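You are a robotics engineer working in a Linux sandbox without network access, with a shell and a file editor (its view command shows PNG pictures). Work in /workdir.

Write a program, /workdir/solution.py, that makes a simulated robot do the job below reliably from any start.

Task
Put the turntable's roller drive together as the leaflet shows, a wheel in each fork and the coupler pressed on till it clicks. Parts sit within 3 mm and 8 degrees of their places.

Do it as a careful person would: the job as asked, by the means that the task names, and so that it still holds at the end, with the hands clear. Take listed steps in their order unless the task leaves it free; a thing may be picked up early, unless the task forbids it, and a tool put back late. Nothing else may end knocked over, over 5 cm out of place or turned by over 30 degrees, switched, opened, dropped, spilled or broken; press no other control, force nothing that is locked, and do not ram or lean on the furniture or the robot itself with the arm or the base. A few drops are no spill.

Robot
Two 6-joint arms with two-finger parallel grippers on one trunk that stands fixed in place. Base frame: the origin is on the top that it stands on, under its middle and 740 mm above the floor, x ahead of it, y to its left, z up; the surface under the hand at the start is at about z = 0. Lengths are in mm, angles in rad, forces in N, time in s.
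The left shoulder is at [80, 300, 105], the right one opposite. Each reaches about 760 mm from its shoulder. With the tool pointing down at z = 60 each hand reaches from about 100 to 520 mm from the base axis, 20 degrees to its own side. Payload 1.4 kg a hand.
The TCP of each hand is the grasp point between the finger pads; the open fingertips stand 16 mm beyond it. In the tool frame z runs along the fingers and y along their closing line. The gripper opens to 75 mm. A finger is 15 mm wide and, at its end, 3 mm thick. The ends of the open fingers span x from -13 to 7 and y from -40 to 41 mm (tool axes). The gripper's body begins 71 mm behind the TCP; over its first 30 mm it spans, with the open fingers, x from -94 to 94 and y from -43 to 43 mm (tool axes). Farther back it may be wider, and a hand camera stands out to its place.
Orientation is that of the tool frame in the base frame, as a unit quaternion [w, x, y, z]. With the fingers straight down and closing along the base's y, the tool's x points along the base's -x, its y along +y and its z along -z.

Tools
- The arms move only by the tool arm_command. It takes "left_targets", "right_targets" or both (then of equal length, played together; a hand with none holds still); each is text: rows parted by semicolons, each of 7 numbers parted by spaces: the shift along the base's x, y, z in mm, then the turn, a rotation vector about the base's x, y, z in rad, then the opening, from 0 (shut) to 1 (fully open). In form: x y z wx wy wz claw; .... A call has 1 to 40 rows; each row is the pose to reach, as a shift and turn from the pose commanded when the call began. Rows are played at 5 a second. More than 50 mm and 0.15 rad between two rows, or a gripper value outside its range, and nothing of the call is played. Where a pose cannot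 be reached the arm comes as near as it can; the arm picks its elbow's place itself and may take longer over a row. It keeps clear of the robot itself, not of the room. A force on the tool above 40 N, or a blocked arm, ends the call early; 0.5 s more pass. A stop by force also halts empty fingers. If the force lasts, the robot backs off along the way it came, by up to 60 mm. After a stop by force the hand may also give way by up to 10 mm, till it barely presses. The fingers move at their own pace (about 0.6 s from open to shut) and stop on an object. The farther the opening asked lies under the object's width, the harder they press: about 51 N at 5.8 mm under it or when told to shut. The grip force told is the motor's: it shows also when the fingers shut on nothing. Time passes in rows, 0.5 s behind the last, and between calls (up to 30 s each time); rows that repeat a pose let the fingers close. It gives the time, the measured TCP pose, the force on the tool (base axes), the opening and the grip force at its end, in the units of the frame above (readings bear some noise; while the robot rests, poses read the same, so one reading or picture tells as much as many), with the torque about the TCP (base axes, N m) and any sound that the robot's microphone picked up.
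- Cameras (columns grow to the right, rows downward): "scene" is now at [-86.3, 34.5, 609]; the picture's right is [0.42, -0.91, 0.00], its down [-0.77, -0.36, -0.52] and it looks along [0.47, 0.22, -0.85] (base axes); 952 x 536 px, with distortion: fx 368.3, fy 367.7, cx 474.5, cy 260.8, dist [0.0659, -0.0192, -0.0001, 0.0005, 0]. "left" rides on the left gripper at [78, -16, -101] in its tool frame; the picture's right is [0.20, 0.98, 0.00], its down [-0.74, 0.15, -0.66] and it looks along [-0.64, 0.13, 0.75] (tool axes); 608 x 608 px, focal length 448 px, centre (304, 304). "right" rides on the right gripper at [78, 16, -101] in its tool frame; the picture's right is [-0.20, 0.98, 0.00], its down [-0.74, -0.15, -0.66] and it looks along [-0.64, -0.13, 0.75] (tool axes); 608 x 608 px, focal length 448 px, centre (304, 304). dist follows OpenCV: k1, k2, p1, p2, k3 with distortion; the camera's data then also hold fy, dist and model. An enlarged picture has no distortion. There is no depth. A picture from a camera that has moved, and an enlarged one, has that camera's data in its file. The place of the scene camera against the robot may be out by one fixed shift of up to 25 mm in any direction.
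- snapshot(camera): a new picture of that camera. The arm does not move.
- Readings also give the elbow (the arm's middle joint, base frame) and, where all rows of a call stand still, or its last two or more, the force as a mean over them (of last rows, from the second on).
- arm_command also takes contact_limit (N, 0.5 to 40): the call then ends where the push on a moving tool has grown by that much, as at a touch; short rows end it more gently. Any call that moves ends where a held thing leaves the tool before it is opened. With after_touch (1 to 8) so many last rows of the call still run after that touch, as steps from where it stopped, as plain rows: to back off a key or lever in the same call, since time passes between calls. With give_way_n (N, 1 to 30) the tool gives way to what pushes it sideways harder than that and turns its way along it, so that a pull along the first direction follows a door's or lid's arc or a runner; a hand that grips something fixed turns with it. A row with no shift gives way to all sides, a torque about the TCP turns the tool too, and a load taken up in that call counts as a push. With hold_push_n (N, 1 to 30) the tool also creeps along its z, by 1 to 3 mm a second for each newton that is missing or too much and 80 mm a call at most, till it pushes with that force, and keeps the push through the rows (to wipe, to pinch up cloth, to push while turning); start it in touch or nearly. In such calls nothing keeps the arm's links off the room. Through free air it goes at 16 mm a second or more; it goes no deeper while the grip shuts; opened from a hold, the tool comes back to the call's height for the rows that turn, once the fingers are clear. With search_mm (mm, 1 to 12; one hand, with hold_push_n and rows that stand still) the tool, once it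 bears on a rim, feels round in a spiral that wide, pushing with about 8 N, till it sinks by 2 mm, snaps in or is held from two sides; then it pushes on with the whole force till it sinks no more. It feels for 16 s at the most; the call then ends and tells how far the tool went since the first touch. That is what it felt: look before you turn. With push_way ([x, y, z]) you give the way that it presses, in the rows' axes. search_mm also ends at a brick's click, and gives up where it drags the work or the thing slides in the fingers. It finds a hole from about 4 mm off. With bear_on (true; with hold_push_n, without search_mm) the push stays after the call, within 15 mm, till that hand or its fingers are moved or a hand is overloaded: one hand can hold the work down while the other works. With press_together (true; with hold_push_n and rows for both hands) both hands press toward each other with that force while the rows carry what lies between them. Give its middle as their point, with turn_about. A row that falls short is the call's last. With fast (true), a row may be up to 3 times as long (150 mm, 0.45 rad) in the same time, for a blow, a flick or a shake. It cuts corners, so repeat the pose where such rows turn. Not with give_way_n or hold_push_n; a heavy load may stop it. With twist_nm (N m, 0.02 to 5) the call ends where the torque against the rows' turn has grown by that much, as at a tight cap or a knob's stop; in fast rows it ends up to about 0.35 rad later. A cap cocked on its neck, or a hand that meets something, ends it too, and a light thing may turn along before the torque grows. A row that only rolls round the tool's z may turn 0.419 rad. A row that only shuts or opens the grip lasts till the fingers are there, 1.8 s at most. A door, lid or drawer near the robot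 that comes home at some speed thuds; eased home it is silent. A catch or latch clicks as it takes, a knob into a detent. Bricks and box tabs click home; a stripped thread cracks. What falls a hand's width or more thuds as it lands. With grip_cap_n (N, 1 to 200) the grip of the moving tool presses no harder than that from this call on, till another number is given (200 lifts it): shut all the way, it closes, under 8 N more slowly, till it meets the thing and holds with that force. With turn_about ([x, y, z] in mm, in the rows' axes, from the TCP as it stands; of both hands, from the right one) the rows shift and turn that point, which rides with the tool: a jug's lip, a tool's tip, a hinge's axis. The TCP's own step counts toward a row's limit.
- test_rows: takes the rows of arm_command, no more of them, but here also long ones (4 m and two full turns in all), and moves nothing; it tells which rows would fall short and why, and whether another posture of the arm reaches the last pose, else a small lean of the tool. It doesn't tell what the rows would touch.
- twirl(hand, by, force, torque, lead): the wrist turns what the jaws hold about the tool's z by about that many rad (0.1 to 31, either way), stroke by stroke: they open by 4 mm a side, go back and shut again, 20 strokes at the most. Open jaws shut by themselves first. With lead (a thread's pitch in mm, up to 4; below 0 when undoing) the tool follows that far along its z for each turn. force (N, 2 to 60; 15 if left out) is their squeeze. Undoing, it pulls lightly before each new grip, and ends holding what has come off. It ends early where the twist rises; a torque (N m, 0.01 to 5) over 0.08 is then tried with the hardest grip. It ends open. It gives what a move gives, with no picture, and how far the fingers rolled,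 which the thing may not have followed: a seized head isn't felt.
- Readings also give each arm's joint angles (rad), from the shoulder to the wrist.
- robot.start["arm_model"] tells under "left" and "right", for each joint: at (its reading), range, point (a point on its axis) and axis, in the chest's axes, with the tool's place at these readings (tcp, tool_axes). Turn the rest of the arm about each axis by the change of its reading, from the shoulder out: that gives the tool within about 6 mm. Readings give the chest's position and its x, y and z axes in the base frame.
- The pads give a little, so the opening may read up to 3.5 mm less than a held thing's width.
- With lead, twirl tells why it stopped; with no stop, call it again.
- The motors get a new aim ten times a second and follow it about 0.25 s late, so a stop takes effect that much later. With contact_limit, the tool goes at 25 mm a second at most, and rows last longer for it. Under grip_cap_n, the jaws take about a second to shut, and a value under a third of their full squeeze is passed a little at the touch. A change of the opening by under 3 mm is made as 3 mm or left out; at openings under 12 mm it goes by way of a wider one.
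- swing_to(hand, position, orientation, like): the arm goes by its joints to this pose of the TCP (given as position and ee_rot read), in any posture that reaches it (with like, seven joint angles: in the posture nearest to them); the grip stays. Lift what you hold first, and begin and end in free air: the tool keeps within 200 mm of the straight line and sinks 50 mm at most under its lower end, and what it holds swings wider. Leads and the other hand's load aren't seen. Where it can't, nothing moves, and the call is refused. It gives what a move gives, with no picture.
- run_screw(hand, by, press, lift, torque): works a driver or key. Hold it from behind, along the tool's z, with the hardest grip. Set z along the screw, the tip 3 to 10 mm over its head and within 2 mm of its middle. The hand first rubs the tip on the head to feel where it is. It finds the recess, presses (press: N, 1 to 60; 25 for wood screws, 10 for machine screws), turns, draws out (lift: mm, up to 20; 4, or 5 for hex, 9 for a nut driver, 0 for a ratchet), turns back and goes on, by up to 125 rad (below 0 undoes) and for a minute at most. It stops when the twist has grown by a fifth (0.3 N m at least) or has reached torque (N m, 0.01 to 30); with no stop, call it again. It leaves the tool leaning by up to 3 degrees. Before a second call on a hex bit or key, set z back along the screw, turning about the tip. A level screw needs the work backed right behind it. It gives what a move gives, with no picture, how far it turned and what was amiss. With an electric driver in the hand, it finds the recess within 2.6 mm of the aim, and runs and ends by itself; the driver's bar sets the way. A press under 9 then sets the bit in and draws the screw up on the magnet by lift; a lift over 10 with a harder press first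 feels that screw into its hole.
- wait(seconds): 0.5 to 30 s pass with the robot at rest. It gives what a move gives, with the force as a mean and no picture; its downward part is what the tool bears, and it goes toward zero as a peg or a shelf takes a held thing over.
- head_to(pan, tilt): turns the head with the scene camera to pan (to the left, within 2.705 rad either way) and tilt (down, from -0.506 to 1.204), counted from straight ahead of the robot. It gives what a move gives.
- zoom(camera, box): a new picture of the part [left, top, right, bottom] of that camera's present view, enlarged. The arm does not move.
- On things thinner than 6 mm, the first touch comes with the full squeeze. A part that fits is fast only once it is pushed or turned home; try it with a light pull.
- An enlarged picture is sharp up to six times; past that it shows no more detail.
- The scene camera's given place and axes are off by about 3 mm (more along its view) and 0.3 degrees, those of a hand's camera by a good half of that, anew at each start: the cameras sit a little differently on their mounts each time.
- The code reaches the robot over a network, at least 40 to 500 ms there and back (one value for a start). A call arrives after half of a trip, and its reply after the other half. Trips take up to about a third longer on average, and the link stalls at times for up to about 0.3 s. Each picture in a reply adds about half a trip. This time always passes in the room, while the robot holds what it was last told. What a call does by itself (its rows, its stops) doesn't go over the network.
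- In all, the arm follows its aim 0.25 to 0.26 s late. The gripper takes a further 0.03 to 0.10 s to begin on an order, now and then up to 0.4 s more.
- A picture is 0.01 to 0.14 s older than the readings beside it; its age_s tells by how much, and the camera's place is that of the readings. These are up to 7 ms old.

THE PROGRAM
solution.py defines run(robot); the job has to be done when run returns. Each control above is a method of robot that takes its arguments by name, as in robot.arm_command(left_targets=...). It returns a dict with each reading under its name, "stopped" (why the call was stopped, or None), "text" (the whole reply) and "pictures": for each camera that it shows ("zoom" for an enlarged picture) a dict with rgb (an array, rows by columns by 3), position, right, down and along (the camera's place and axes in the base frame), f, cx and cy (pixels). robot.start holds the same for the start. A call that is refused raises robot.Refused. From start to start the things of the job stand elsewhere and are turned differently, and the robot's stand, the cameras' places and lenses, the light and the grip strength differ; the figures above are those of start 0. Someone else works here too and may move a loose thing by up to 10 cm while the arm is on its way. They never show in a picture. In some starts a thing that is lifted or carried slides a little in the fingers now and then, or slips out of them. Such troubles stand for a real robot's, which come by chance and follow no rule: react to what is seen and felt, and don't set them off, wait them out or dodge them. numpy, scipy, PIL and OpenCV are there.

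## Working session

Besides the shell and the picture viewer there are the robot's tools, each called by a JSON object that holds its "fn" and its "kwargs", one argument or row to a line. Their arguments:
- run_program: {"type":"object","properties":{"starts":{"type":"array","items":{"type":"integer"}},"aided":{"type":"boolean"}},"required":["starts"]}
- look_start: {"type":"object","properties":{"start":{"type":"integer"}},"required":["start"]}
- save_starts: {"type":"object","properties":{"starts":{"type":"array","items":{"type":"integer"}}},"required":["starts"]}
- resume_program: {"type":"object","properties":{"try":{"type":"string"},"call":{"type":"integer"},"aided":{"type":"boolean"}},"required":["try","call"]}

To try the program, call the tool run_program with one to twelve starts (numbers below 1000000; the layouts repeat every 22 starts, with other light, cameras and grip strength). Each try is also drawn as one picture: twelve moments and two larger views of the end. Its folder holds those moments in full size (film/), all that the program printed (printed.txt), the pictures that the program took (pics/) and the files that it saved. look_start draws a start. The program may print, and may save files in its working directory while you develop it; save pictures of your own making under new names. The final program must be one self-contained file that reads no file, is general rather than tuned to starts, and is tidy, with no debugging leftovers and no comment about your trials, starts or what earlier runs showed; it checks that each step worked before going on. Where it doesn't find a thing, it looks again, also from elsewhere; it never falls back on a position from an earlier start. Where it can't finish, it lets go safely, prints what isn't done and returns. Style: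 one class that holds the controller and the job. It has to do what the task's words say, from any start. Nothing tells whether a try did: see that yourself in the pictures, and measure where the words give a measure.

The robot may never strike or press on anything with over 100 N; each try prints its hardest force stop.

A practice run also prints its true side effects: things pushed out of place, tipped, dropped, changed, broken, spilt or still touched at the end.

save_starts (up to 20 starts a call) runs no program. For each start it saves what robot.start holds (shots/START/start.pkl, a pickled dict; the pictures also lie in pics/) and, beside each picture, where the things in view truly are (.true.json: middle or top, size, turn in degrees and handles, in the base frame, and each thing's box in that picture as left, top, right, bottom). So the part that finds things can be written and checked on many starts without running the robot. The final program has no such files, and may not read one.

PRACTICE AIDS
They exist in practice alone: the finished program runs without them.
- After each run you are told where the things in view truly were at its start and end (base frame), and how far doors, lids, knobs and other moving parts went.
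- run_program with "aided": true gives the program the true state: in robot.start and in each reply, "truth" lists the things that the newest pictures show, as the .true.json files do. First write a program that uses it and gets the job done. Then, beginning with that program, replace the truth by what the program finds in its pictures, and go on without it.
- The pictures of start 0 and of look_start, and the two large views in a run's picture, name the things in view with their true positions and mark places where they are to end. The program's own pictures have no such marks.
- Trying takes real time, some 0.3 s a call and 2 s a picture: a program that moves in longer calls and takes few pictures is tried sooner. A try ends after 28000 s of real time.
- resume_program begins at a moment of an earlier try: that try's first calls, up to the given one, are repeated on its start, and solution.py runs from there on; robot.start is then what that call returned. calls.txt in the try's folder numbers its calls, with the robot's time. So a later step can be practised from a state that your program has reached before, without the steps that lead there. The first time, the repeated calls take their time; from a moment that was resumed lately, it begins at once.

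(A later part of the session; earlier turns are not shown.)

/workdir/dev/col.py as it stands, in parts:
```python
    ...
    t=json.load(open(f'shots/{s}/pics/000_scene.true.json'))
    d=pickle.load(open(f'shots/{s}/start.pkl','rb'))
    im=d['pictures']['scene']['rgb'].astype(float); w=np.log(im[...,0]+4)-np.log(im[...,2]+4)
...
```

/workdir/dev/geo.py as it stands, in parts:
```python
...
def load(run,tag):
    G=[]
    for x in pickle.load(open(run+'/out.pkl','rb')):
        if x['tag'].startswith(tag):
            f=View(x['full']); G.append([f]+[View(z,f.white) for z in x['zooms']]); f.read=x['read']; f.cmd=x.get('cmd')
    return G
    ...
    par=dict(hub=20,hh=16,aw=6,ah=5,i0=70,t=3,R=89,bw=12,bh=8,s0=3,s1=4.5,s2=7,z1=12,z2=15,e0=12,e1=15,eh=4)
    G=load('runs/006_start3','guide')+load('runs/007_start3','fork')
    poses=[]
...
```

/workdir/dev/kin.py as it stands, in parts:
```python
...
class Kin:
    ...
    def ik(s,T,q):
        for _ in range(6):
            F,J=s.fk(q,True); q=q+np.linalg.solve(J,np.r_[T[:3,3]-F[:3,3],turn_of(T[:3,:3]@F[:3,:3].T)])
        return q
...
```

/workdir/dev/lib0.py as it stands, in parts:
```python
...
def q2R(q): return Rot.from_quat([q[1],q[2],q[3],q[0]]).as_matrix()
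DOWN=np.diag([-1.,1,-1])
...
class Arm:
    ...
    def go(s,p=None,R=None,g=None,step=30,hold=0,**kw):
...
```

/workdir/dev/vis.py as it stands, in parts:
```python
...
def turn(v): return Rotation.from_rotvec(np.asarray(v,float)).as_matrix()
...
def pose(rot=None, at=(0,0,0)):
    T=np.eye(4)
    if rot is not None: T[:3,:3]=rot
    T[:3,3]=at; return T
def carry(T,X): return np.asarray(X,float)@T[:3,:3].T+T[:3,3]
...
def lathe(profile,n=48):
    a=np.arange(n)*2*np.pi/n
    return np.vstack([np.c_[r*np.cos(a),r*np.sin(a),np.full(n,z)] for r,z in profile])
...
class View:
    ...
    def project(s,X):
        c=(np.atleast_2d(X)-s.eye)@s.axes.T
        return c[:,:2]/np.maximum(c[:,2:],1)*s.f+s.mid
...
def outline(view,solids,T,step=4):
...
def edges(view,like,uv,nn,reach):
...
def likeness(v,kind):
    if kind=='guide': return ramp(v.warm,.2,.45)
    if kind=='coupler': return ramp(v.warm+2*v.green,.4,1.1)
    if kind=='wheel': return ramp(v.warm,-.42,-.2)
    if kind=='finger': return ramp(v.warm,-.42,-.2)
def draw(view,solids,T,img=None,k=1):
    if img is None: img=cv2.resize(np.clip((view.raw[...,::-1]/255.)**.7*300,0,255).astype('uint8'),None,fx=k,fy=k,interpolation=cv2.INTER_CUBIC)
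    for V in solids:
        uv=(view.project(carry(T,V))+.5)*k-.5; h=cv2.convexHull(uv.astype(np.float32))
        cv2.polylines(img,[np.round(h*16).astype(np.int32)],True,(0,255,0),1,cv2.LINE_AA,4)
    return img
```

View /workdir/dev/a.png

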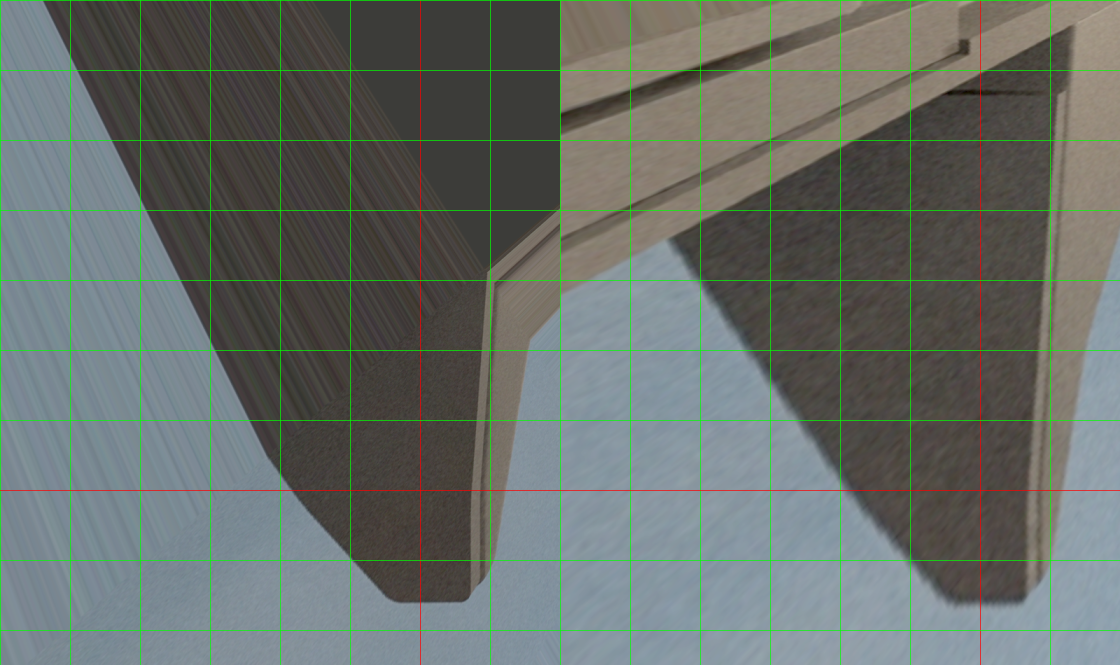

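```bash
cd /workdir
cat > solution.py <<'E'
import sys,os
sys.path.insert(0,'/workdir/dev')
from lib0 import *
def run(robot):
    t0=time.time()
    a=Arm(robot,'left'); out=[]
    a.go(a.p+[-100,0,20])
    a.p=np.array([300,260,110.]); a.R=DOWN
    r=robot.swing_to(hand='left',position=list(a.p),orientation=[0,0,1,0]); print(r['text'][:200])
    rng=np.random.default_rng(0); c=a.p.copy()
    def rec(): out.append((a.p,a.R,{k:v for k,v in a.last.items() if k!='pictures'}))
    v=np.zeros(3); w=np.zeros(3)
    for k in range(90):
        if k%6==0: v=rng.normal(size=3)*2-(a.p-c)*.1; w=rng.normal(size=3)*.008-Rot.from_matrix(a.R@DOWN.T).as_rotvec()*.1
        a.go(a.p+v,Rot.from_rotvec(w).as_matrix()@a.R,hold=0 if k<45 else 2); rec()
    print(robot.test_rows(left_targets='0 0 200 0 0 0 1; 0 -260 0 0 0 0 1; -290 -260 0 0 0 0 1')['text'])
    pickle.dump((robot.start['arm_model'],out),open('out.pkl','wb')); print(t0,time.time())
E
```

```text
(no output)
```

{"fn": "run_program", "kwargs": {
  "starts": [3,4,5,7]
}}

```text
start 3: the program ran to its end; ended at 94 s after 93 calls; force stops 0; side effects: none; picture: runs/008_start3/film.png
truly, at the start (base frame, mm): turntable plinth middle [315.0, 259.0, 30.0], turned -98.0 degrees; roller guide middle [247.0, 548.0, 8.0], turned 101.0 degrees; turntable wheel middle [88.0, 36.0, 11.0], turned 41.0 degrees; turntable wheel middle [373.0, -129.0, 11.0], turned -4.0 degrees; turntable wheel middle [255.0, 60.0, 11.0], turned -4.0 degrees; drive coupler middle [285.0, -46.0, 9.0], turned -101.0 degrees; leaflet middle [588.0, 300.0, 133.0], turned -90.0 degrees; wheel rest middle [232.0, -85.0, 4.0], turned -90.0 degrees
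truly, at the end (base frame, mm): turntable plinth middle [315.0, 259.0, 30.0], turned -98.0 degrees; roller guide middle [247.0, 548.0, 8.0], turned 101.0 degrees; turntable wheel middle [88.0, 36.0, 11.0], turned 41.0 degrees; turntable wheel middle [373.0, -129.0, 11.0], turned -4.0 degrees; turntable wheel middle [255.0, 60.0, 11.0], turned -4.0 degrees; drive coupler middle [285.0, -46.0, 9.0], turned -101.0 degrees; wheel rest middle [232.0, -85.0, 4.0], turned -90.0 degrees; leaflet middle [588.0, 300.0, 133.0], turned -90.0 degrees
time_s: 2.3
left_position: [300.5, 259.5, 112.1]
left_ee_rot: [0.0, 0.001, 1.0, -0.004]
left_wrist_force: [1.8, 0.5, 1.7]
left_ft_torque: [0.01, 0.04, -0.05]
left_grip_width: 75.0
left_gripper_force: 
left hand would fall short: row 1, 2, 3 (row 1: joint 4 at its end (1 is at the shoulder); short by 135.0 mm and 0.0 rad; no clear posture reaches the last pose from here; it does with the tool turned by [-0.401, 0.349, 0.0] rad about the base axes)
1798193294.850538 1798193335.351859

start 4: the program ran to its end; ended at 97 s after 93 calls; force stops 0; side effects: none; picture: runs/008_start4/film.png
truly, at the start (base frame, mm): turntable plinth middle [295.0, 224.0, 30.0], turned -91.0 degrees; roller guide middle [124.0, 484.0, 8.0], turned 60.0 degrees; turntable wheel middle [103.0, 102.0, 11.0], turned 63.0 degrees; turntable wheel middle [164.0, 70.0, 11.0], turned 124.0 degrees; turntable wheel middle [435.0, 77.0, 11.0], turned -61.0 degrees; drive coupler middle [434.0, -180.0, 9.0], turned 116.0 degrees; leaflet middle [596.0, 154.0, 133.0], turned -89.0 degrees; wheel rest middle [232.0, -85.0, 4.0], turned -90.0 degrees
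truly, at the end (base frame, mm): turntable plinth middle [295.0, 224.0, 30.0], turned -91.0 degrees; roller guide middle [124.0, 484.0, 8.0], turned 60.0 degrees; turntable wheel middle [103.0, 102.0, 11.0], turned 63.0 degrees; turntable wheel middle [164.0, 70.0, 11.0], turned 124.0 degrees; turntable wheel middle [435.0, 77.0, 11.0], turned -61.0 degrees; drive coupler middle [434.0, -180.0, 9.0], turned 116.0 degrees; wheel rest middle [232.0, -85.0, 4.0], turned -90.0 degrees; leaflet middle [596.0, 154.0, 133.0], turned -89.0 degrees
time_s: 2.4
left_position: [300.7, 260.5, 113.8]
left_ee_rot: [0.003, 0.0, 1.0, -0.005]
left_wrist_force: [1.0, 0.9, 1.9]
left_ft_torque: [-0.01, 0.04, -0.05]
left_grip_width: 74.9
left_gripper_force:
left hand would fall short: row 1, 2, 3 (row 1: joint 4 at its end (1 is at the shoulder); short by 135.0 mm and 0.0 rad; no clear posture reaches the last pose from here; it does with the tool turned by [-0.401, 0.349, 0.0] rad about the base axes)
1798193294.370028 1798193336.8604279

start 5: the program ran to its end; ended at 101 s after 93 calls; force stops 0; side effects: none; picture: runs/008_start5/film.png
truly, at the start (base frame, mm): turntable plinth middle [278.0, 264.0, 30.0], turned 87.0 degrees; roller guide middle [264.0, 528.0, 8.0], turned -142.0 degrees; turntable wheel middle [281.0, -205.0, 11.0], turned 130.0 degrees; turntable wheel middle [149.0, 54.0, 11.0], turned 37.0 degrees; turntable wheel middle [329.0, 37.0, 11.0], turned 174.0 degrees; drive coupler middle [278.0, 67.0, 9.0], turned -93.0 degrees; leaflet middle [595.0, 199.0, 133.0], turned -91.0 degrees; wheel rest middle [232.0, -85.0, 4.0], turned -90.0 degrees
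truly, at the end (base frame, mm): turntable plinth middle [278.0, 264.0, 30.0], turned 87.0 degrees; roller guide middle [264.0, 528.0, 8.0], turned -142.0 degrees; turntable wheel middle [281.0, -205.0, 11.0], turned 130.0 degrees; turntable wheel middle [149.0, 54.0, 11.0], turned 37.0 degrees; turntable wheel middle [329.0, 37.0, 11.0], turned 174.0 degrees; drive coupler middle [278.0, 67.0, 9.0], turned -93.0 degrees; wheel rest middle [232.0, -85.0, 4.0], turned -90.0 degrees; leaflet middle [595.0, 199.0, 133.0], turned -91.0 degrees
time_s: 2.4
left_position: [299.9, 259.1, 113.4]
left_ee_rot: [0.0, 0.002, 1.0, -0.005]
left_wrist_force: [0.9, -0.1, 0.8]
left_ft_torque: [-0.02, 0.04, -0.03]
left_grip_width: 75.0
left_gripper_force
left hand would fall short: row 1, 2, 3 (row 1: joint 4 at its end (1 is at the shoulder); short by 136.0 mm and 0.0 rad; no clear posture reaches the last pose from here; it does with the tool turned by [-0.401, 0.349, 0.0] rad about the base axes)
1798193294.3066573 1798193337.7708008

start 7: the program ran to its end; ended at 93 s after 93 calls; force stops 0; side effects: none; picture: runs/008_start7/film.png
truly, at the start (base frame, mm): turntable plinth middle [329.0, 248.0, 30.0], turned -78.0 degrees; roller guide middle [351.0, 542.0, 8.0], turned 4.0 degrees; turntable wheel middle [221.0, 79.0, 11.0], turned 59.0 degrees; turntable wheel middle [292.0, -165.0, 11.0], turned 35.0 degrees; turntable wheel middle [331.0, 82.0, 11.0], turned -20.0 degrees; drive coupler middle [331.0, -38.0, 9.0], turned -6.0 degrees; leaflet middle [600.0, 214.0, 133.0], turned -89.0 degrees; wheel rest middle [232.0, -85.0, 4.0], turned -90.0 degrees
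truly, at the end (base frame, mm): turntable plinth middle [329.0, 248.0, 30.0], turned -78.0 degrees; roller guide middle [351.0, 542.0, 8.0], turned 4.0 degrees; turntable wheel middle [221.0, 79.0, 11.0], turned 59.0 degrees; turntable wheel middle [292.0, -165.0, 11.0], turned 35.0 degrees; turntable wheel middle [331.0, 82.0, 11.0], turned -20.0 degrees; drive coupler middle [331.0, -38.0, 9.0], turned -6.0 degrees; wheel rest middle [232.0, -85.0, 4.0], turned -90.0 degrees; leaflet middle [600.0, 214.0, 133.0], turned -89.0 degrees
time_s: 2.3
left_position: [299.2, 260.6, 111.8]
left_ee_rot: [-0.002, 0.001, 1.0, -0.003]
left_wrist_force: [0.6, -0.1, -0.6]
left_ft_torque: [-0.03, 0.04, -0.02]
left_grip_width: 75.0
left_gripper_f
left hand would fall short: row 1, 2, 3 (row 1: joint 4 at its end (1 is at the shoulder); short by 134.0 mm and 0.0 rad; no clear posture reaches the last pose from here; it does with the tool turned by [-0.401, 0.349, 0.0] rad about the base axes)
1798193294.2868845 1798193333.9814754
```

```bash
cd /workdir; export OMP_NUM_THREADS=1; cat > dev/fric.py <<'E'
from kin import *
np.set_printoptions(precision=1,suppress=True,linewidth=200)
rows=[]
for s in(3,4,5,7):
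    am,out=pickle.load(open(f'runs/008_start{s}/out.pkl','rb')); K=Kin({'arm_model':am,'chest position':[0,0,105]},'left')
    QC=[];QR=[];QJ=[];F=[]
    for p,R,r in out:
        qj=np.array(r['left_joint angles'])[K.k]; QJ.append(qj); QC.append(K.ik(pose(R,p),qj)); QR.append(K.ik(pose(q2R(r['left_ee_rot']),r['left_position']),qj))
    QC,QR,QJ=[np.array(x)*1000 for x in(QC,QR,QJ)]; off=(QR-QJ).mean(0); Q=(QR+QJ+off)/2
    print(s,'off',off,'sd',(QR-QJ).std(0)); e=QC-Q; dq=np.diff(Q,axis=0,prepend=Q[:1])
    for sg in(1,-1):
        m=np.where(sg*dq>2.5,e,np.nan); print('  ',sg,np.nanmean(m[:45],0),np.nanmean(m[45:],0),'sd',np.nanstd(m,0))
    ims=[]
    for j in range(6):
        im=np.full((230,310,3),255,'uint8'); x=np.arange(90)*3.4; c=QC[:,j].mean(); k=200/max(60,np.ptp(QC[:,j]))
        for y,col in((QC[:,j],(0,0,255)),(Q[:,j],(255,0,0))): cv2.polylines(im,[np.c_[x,115-(y-c)*k].astype('int32')],False,col,1,cv2.LINE_AA)
        ims.append(im)
    rows.append(np.hstack(ims))
cv2.imwrite('dev/a.png',np.vstack(rows[:3]))
E
python3 dev/fric.py 2>/dev/null
```

```text
3 off [ 0.1  0.1  0.   0.2 -0.2  0.2] sd [0.8 1.  1.  1.1 0.8 1. ]
   1 [ 4.7  5.7  8.   8.  10.8  6.9] [ 1.6  9.7  9.  11.7 10.1  4. ] sd [3.3 3.4 4.  3.1 2.  2.7]
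   -1 [ -1.9 -14.7  -4.9  -8.5  -7.1  -4.8] [ -6.  -13.   -8.3  -9.1 -11.5 -11.7] sd [3.6 3.5 4.5 4.3 4.1 4.3]
4 off [ 0.   0.3 -0.6  0.1 -0.   0.2] sd [1.  1.  1.  0.9 1.1 1.1]
   1 [ 3.6  5.4 11.2  7.9  9.1  5. ] [ 5.9  9.6  6.1 11.2  7.2  4.1] sd [2.9 3.3 3.9 4.  3.2 3.1]
   -1 [ -3.4 -16.3  -9.3  -6.5  -7.   -5.9] [ -4.4 -11.8 -10.8  -5.6  -8.8  -5.6] sd [2.6 3.5 3.1 2.6 2.7 4.2]
5 off [ 0.1 -0.3  0.3 -0.4  0.2  0.2] sd [0.8 0.8 1.1 1.  0.9 1. ]
   1 [ 4.6  6.3 10.3  9.6 10.1  5. ] [ 1.3  7.3  8.3 12.1 10.8  1.6] sd [3.1 3.2 3.1 4.  3.8 3.8]
   -1 [ -3.2 -11.8 -10.1 -10.8  -8.7  -5.6] [ -5.7 -10.   -7.7  -9.6 -10.8  -8.5] sd [2.2 2.7 3.7 3.5 3.8 2.9]
7 off [ 0.   0.2 -0.2 -0.1  0.1  0.2] sd [0.7 1.  1.1 1.1 0.8 1.2]
   1 [ 4.4  7.1  6.8 10.6  7.5  5.9] [ 4.2  9.3  6.9 13.4  8.1  4.2] sd [2.4 2.3 1.9 3.3 2.8 2.9]
   -1 [ -5.5 -11.3  -9.1  -9.2  -8.5  -7.9] [ -5.5 -11.4  -9.9  -9.3  -9.   -8.9] sd [2.6 1.9 3.3 2.4 2.9 3.8]
```

View /workdir/dev/a.png

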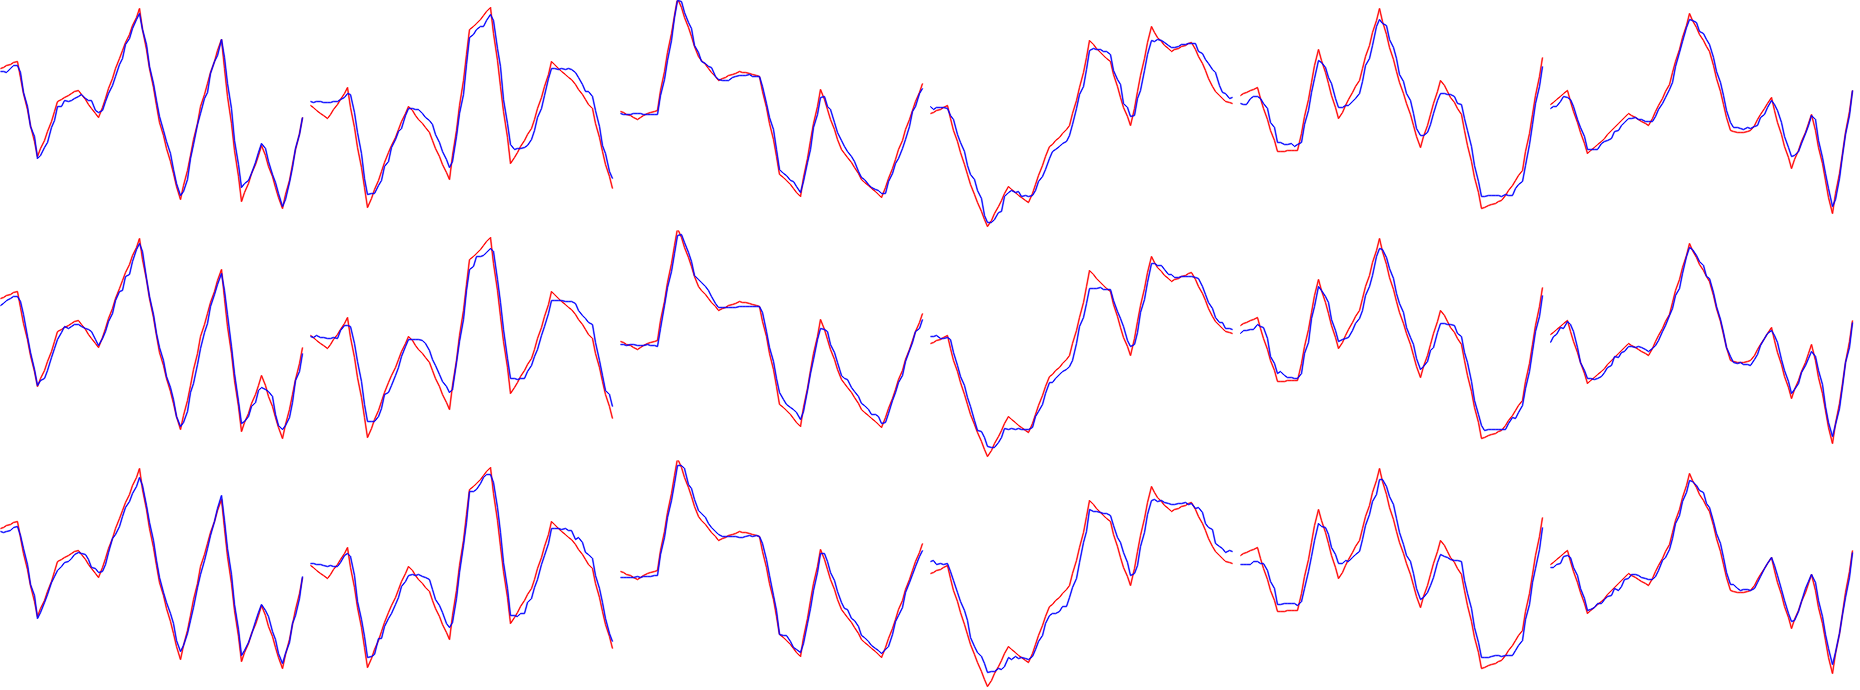

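```bash
cd /workdir; export OMP_NUM_THREADS=1
cat > dev/fing.py <<'E'
from geo import *
from lib0 import q2R
import vis,geo
H={'left':pose([[.2017,-.739,-.6428],[.9794,.1526,.1319],[.0006,-.6562,.7546]],[77.72,-16.34,-100.95])}
H['right']=np.diag([1,-1,1,1])@H['left']@np.diag([-1,1,1,1])
def toolview(v,h):
    C=pose(v.axes.T,v.eye); T=C@np.linalg.inv(H[h]); v.axes=H[h][:3,:3].T.copy(); v.eye=H[h][:3,3].copy(); return v
def finger(p,w):
    lv=[(p['zt'],p['xb0']+.8,p['xf0']-.7,p['t0']-.5,p['xo0']-.7),(p['zt']-1,p['xb0']-.8,p['xf0'],p['t0'],p['xo0']),(p['zk'],p['xb1'],p['xf1'],p['t1'],p['xo1']),(-45,p['xb2'],p['xf2'],p['t2'],p['xo2']),(-70,-65,13,p['t3'],p['xo3'])]
    L=[np.array([[xb,0,z],[xf,0,z],[xo,t,z],[xb*.6+xo*.1,t,z]]) for z,xb,xf,t,xo in lv]
    out=[]
    for g in(1,-1):
        for a in((0,1,2),(2,3),(3,4)): out.append((np.vstack([L[i] for i in a])+[0,w/2+p['gap'],0])*[1,g,1])
    return out
par=dict(zt=16,xb0=-4,xf0=7,t0=2.7,xo0=7,zk=-3,xb1=-20,xf1=8,t1=6,xo1=7,xb2=-50,xf2=11,t2=28,xo2=5,t3=32,xo3=5,gap=0)
V=[]
for g in load('runs/006_start3','fingers')+load('runs/006_start3','guide')[1:2]:
    for v in g[:2]: V.append((0,toolview(v,'left'),g[0].read['left_grip_width']))
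for k,s in enumerate((0,1,3,4,5,7,8,9,11,12,13,14,15,16,17,18)):
    d=pickle.load(open(f'shots/{s}/start.pkl','rb')); V.append((k+1,toolview(View(d['pictures']['right']),'right'),d['right_grip_width']))
n=max(x[0] for x in V)+1; sh=np.zeros((n,6))
free=[k for k in par if k not in('zt','gap','xf0')]
for it,reach in enumerate((12,10,8,5,4,3,3)):
    obs=[]; Ts=lambda sh:[pose(turn(a[3:]/300),a[:3]) for a in sh]; TT=Ts(sh)
    for i,v,w in V:
        v.blocked[:]=0
        if v.f<500: v.blocked[470:]=1
        P,uv,nn,ix=outline(v,finger(par,w),TT[i]); d,good=edges(v,likeness(v,'finger'),uv,nn,reach); k=good>.6
        obs.append((i,v,w,[a[k] for a in ix],(uv+d[:,None]*nn)[k],nn[k]))
    def upd(x): return {**par,**{k:par[k]+x[j] for j,k in enumerate(free)}},sh+x[len(free):].reshape(-1,6)
    def res(x):
        p,s=upd(x); TT=Ts(s); o=[]; c={}
        for i,v,w,(a,b,t),q,nn in obs:
            if w not in c: c[w]=np.vstack(finger(p,w))
            X=c[w]; o.append(((v.project(carry(TT[i],X[a]*(1-t[:,None])+X[b]*t[:,None]))-q)*nn).sum(1))
        return np.concatenate(o+[x*.2,(s*[.5,.5,.5,1,1,1]).ravel(),s.mean(0)*10])
    r=least_squares(res,np.zeros(len(free)+6*n),loss='soft_l1',f_scale=max(.5,reach/5),max_nfev=6); par,sh=upd(r.x)
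print({k:round(float(v),2) for k,v in par.items()},np.median(abs(r.fun))); print(sh[:6],sh.std(0),sh.mean(0))
TT=Ts(sh); ims=[draw(V[j][1],finger(par,V[j][2]),TT[V[j][0]]) for j in(5,9,12)]
cv2.imwrite('dev/a.png',np.hstack(ims))
E
time python3 dev/fing.py
```

```text
{'zt': 16.0, 'xb0': -5.08, 'xf0': 7.0, 't0': 2.62, 'xo0': 7.16, 'zk': -13.07, 'xb1': -26.96, 'xf1': -23.08, 't1': 6.71, 'xo1': 8.21, 'xb2': -52.49, 'xf2': -43.47, 't2': 18.13, 'xo2': 10.03, 't3': 28.87, 'xo3': 7.73, 'gap': 0.0} 0.37307104762681553
[[ 0.44 -0.56 -0.29 -3.15 -3.51  1.11]
 [-1.05  0.01 -0.07  3.06 -0.03 -0.12]
 [ 1.12 -0.59 -0.62  2.31  1.32 -0.83]
 [-2.28  0.    1.22  2.09  0.4  -0.32]
 [ 0.53  1.09 -2.72  2.63  0.5  -0.61]
 [-3.34  0.22 -0.07  3.41  0.1  -1.24]] [1.48 0.73 1.84 1.53 0.96 0.61] [-0.76  0.3  -0.73  2.07 -0.02 -0.62]
real	0m9.538s
user	0m8.831s
sys	0m0.496s
```

View /workdir/dev/a.png

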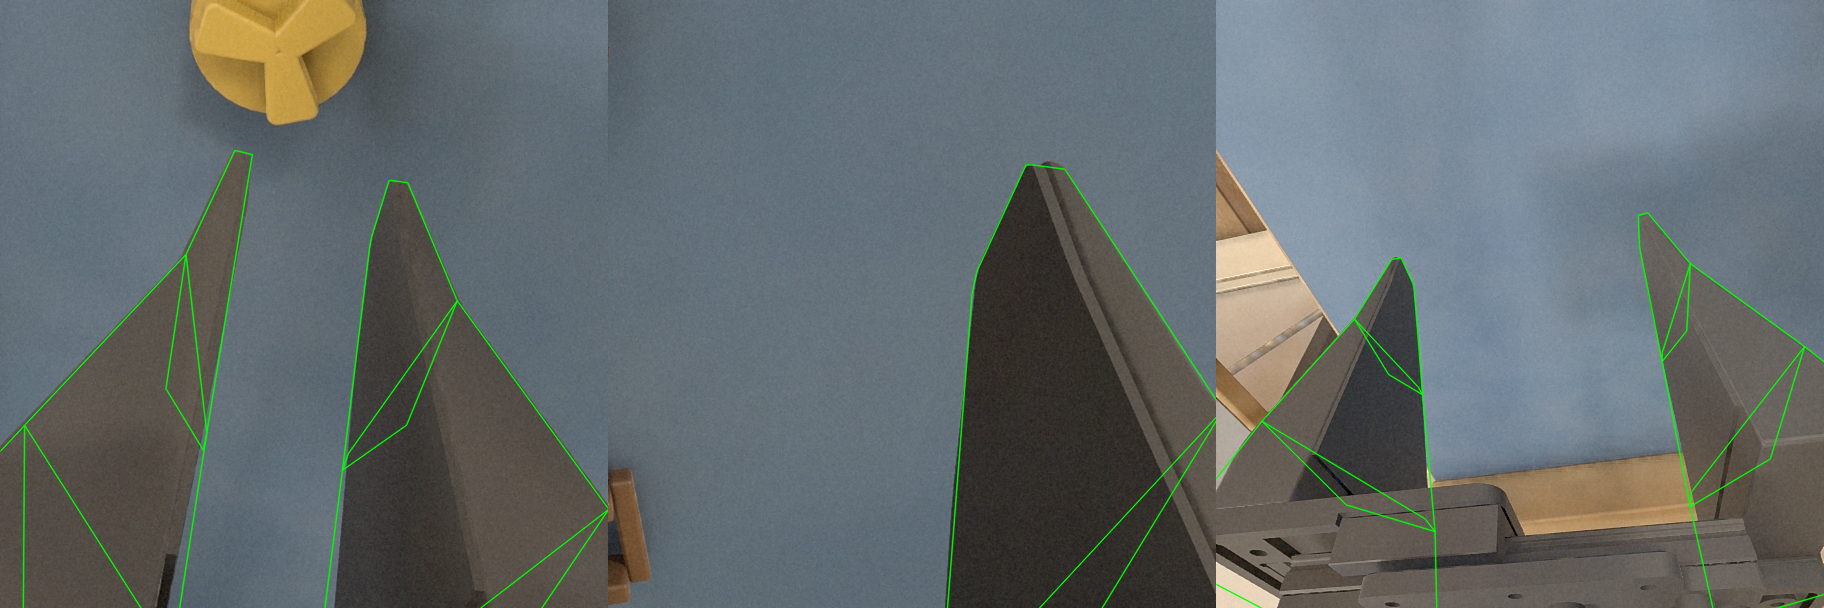

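```bash
cd /workdir; export OMP_NUM_THREADS=1; python3 - <<'E'
s=open('dev/fing.py').read()
s=s.replace("def toolview","""hs=[]
for s in range(20):
    d=pickle.load(open(f'shots/{s}/start.pkl','rb')); v=View(d['pictures']['right']); hs.append(np.linalg.inv(pose(q2R(d['right_ee_rot']),d['right_position']))@pose(v.axes.T,v.eye))
H['right']=pose(Rotation.from_matrix([h[:3,:3] for h in hs]).mean().as_matrix(),np.mean([h[:3,3] for h in hs],0)); print(H['right'].round(4).tolist(),np.std([h[:3,3] for h in hs],0))
def toolview""")
s=s.replace("xf1=8,","xf1=8.5,y1=0,y2=0,y0=0,").replace("('zt','gap','xf0')","('zt','gap','xf0','xf1','xf2')")
s=s.replace("L=[np.array([[xb,0,z],[xf,0,z],[xo,t,z],[xb*.6+xo*.1,t,z]]) for z,xb,xf,t,xo in lv]","L=[np.array([[xb,y,z],[xf,y,z],[xo,t,z],[xb*.6+xo*.1,t,z]]) for (z,xb,xf,t,xo),y in zip(lv,(p['y0'],p['y0'],p['y1'],p['y2'],p['y2']))]")
s=s.replace("s.mean(0)*10]","s.mean(0)*60]").replace("[.5,.5,.5,1,1,1]","[.5,.5,.5,3,3,3]").replace("loss='soft_l1'","loss=lambda z:rho(z,len(free)+12*n+6)")
s=s.replace("for it,reach","""def rho(z,m):
    t=1+z; o=np.array([2*(t**.5-1),t**-.5,-.5*t**-1.5]); o[0,-m:]=z[-m:]; o[1,-m:]=1; o[2,-m:]=0; return o
for it,reach""")
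open('dev/fing.py','w').write(s)
E
python3 dev/fing.py
cat > dev/scn.py <<'E'
from kin import *
import json
def sceneview(p):
    K=np.array([[p['f'],0,p['cx']-.5],[0,p['fy'],p['cy']-.5],[0,0,1]]); N=K.copy(); N[1,1]=p['f']
    q=dict(p); q['rgb']=cv2.undistort(p['rgb'],K,np.array(p['dist']),None,N); return View(q,(0.2,0.03))
ims=[]
for s in(2,10,14,6):
    d=pickle.load(open(f'shots/{s}/start.pkl','rb')); v=sceneview(d['pictures']['scene']); t={x['name']:x for x in json.load(open(f'shots/{s}/pics/000_scene.true.json'))['things']}
    th=json.load(open(f'shots/{s}/pics/000_scene.true.json'))['things']; raw=d['pictures']['scene']
    K=np.array([[raw['f'],0,raw['cx']],[0,raw['fy'],raw['cy']],[0,0,1]]); N=K.copy(); N[1,1]=raw['f']
    ob=[(x['centre'],cv2.undistortPoints(np.array([[[(x['box'][0]+x['box'][2])/2,(x['box'][1]+x['box'][3])/2]]]),K,raw['dist'],None,N)[0,0]-.5) for x in th if x['name'] in('turntable wheel','drive coupler','wheel rest')]
    e0=v.eye.copy()
    def f(x):
        v.eye=e0+x; return np.r_[np.ravel([v.project(X)[0]-uv for X,uv in ob]),x*.02]
    f(least_squares(f,np.zeros(3)).x)
    TT=lambda x,o=0:pose(turn([0,0,np.radians(x['yaw']+o)]),x['centre'][:2]+[0])
    im=draw(v,[box(-115,115,-115,115,35,35)],TT(t['turntable plinth']))
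    draw(v,[np.array([[x,y,z] for y in(-210,210) for x,z in((-96,0),(56,263))]),box(-96,96,-210,210,0,1)],TT(t['leaflet'],90),im)
    draw(v,[lathe([(55,0),(55,15)]),box(-20,20,-20,20,0,450),lathe([(45,0),(45,140)])+[60,300,0],lathe([(45,0),(45,140)])+[60,-300,0]],np.eye(4),im)
    ims.append(im)
cv2.imwrite('dev/a.png',np.vstack([np.hstack(ims[:2]),np.hstack(ims[2:])]))
E
python3 dev/scn.py
```

```text
[[-0.2024, -0.7388, -0.6428, 77.587], [0.9793, -0.153, -0.1325, 16.1579], [-0.0004, -0.6564, 0.7544, -100.8017], [0.0, 0.0, 0.0, 1.0]] [0.44 0.49 0.15]
{'zt': 16.0, 'xb0': -6.62, 'xf0': 7.0, 't0': 3.02, 'xo0': 5.45, 'zk': -10.84, 'xb1': -29.26, 'xf1': 8.5, 'y1': 0.62, 'y2': 3.14, 'y0': -0.02, 't1': 7.25, 'xo1': 5.91, 'xb2': -60.05, 'xf2': 11.0, 't2': 19.1, 'xo2': 8.42, 't3': 30.44, 'xo3': 5.07, 'gap': 0.0} 0.2906048729608266
[[ 1.5  -0.48 -0.52 -1.63  0.52 -0.23]
 [ 0.19 -0.49  0.03  0.26 -0.17 -0.11]
 [ 1.74 -0.9   0.53 -0.34  0.16  0.23]
 [-1.22 -0.46  1.25  0.11 -0.07  0.13]
 [ 1.64  0.66 -2.72  0.34 -0.15 -0.09]
 [-2.24 -0.17  0.01  0.87 -0.27 -0.38]] [1.52 0.76 1.62 0.49 0.17 0.16] [-0.01  0.   -0.01  0.    0.   -0.  ]
```

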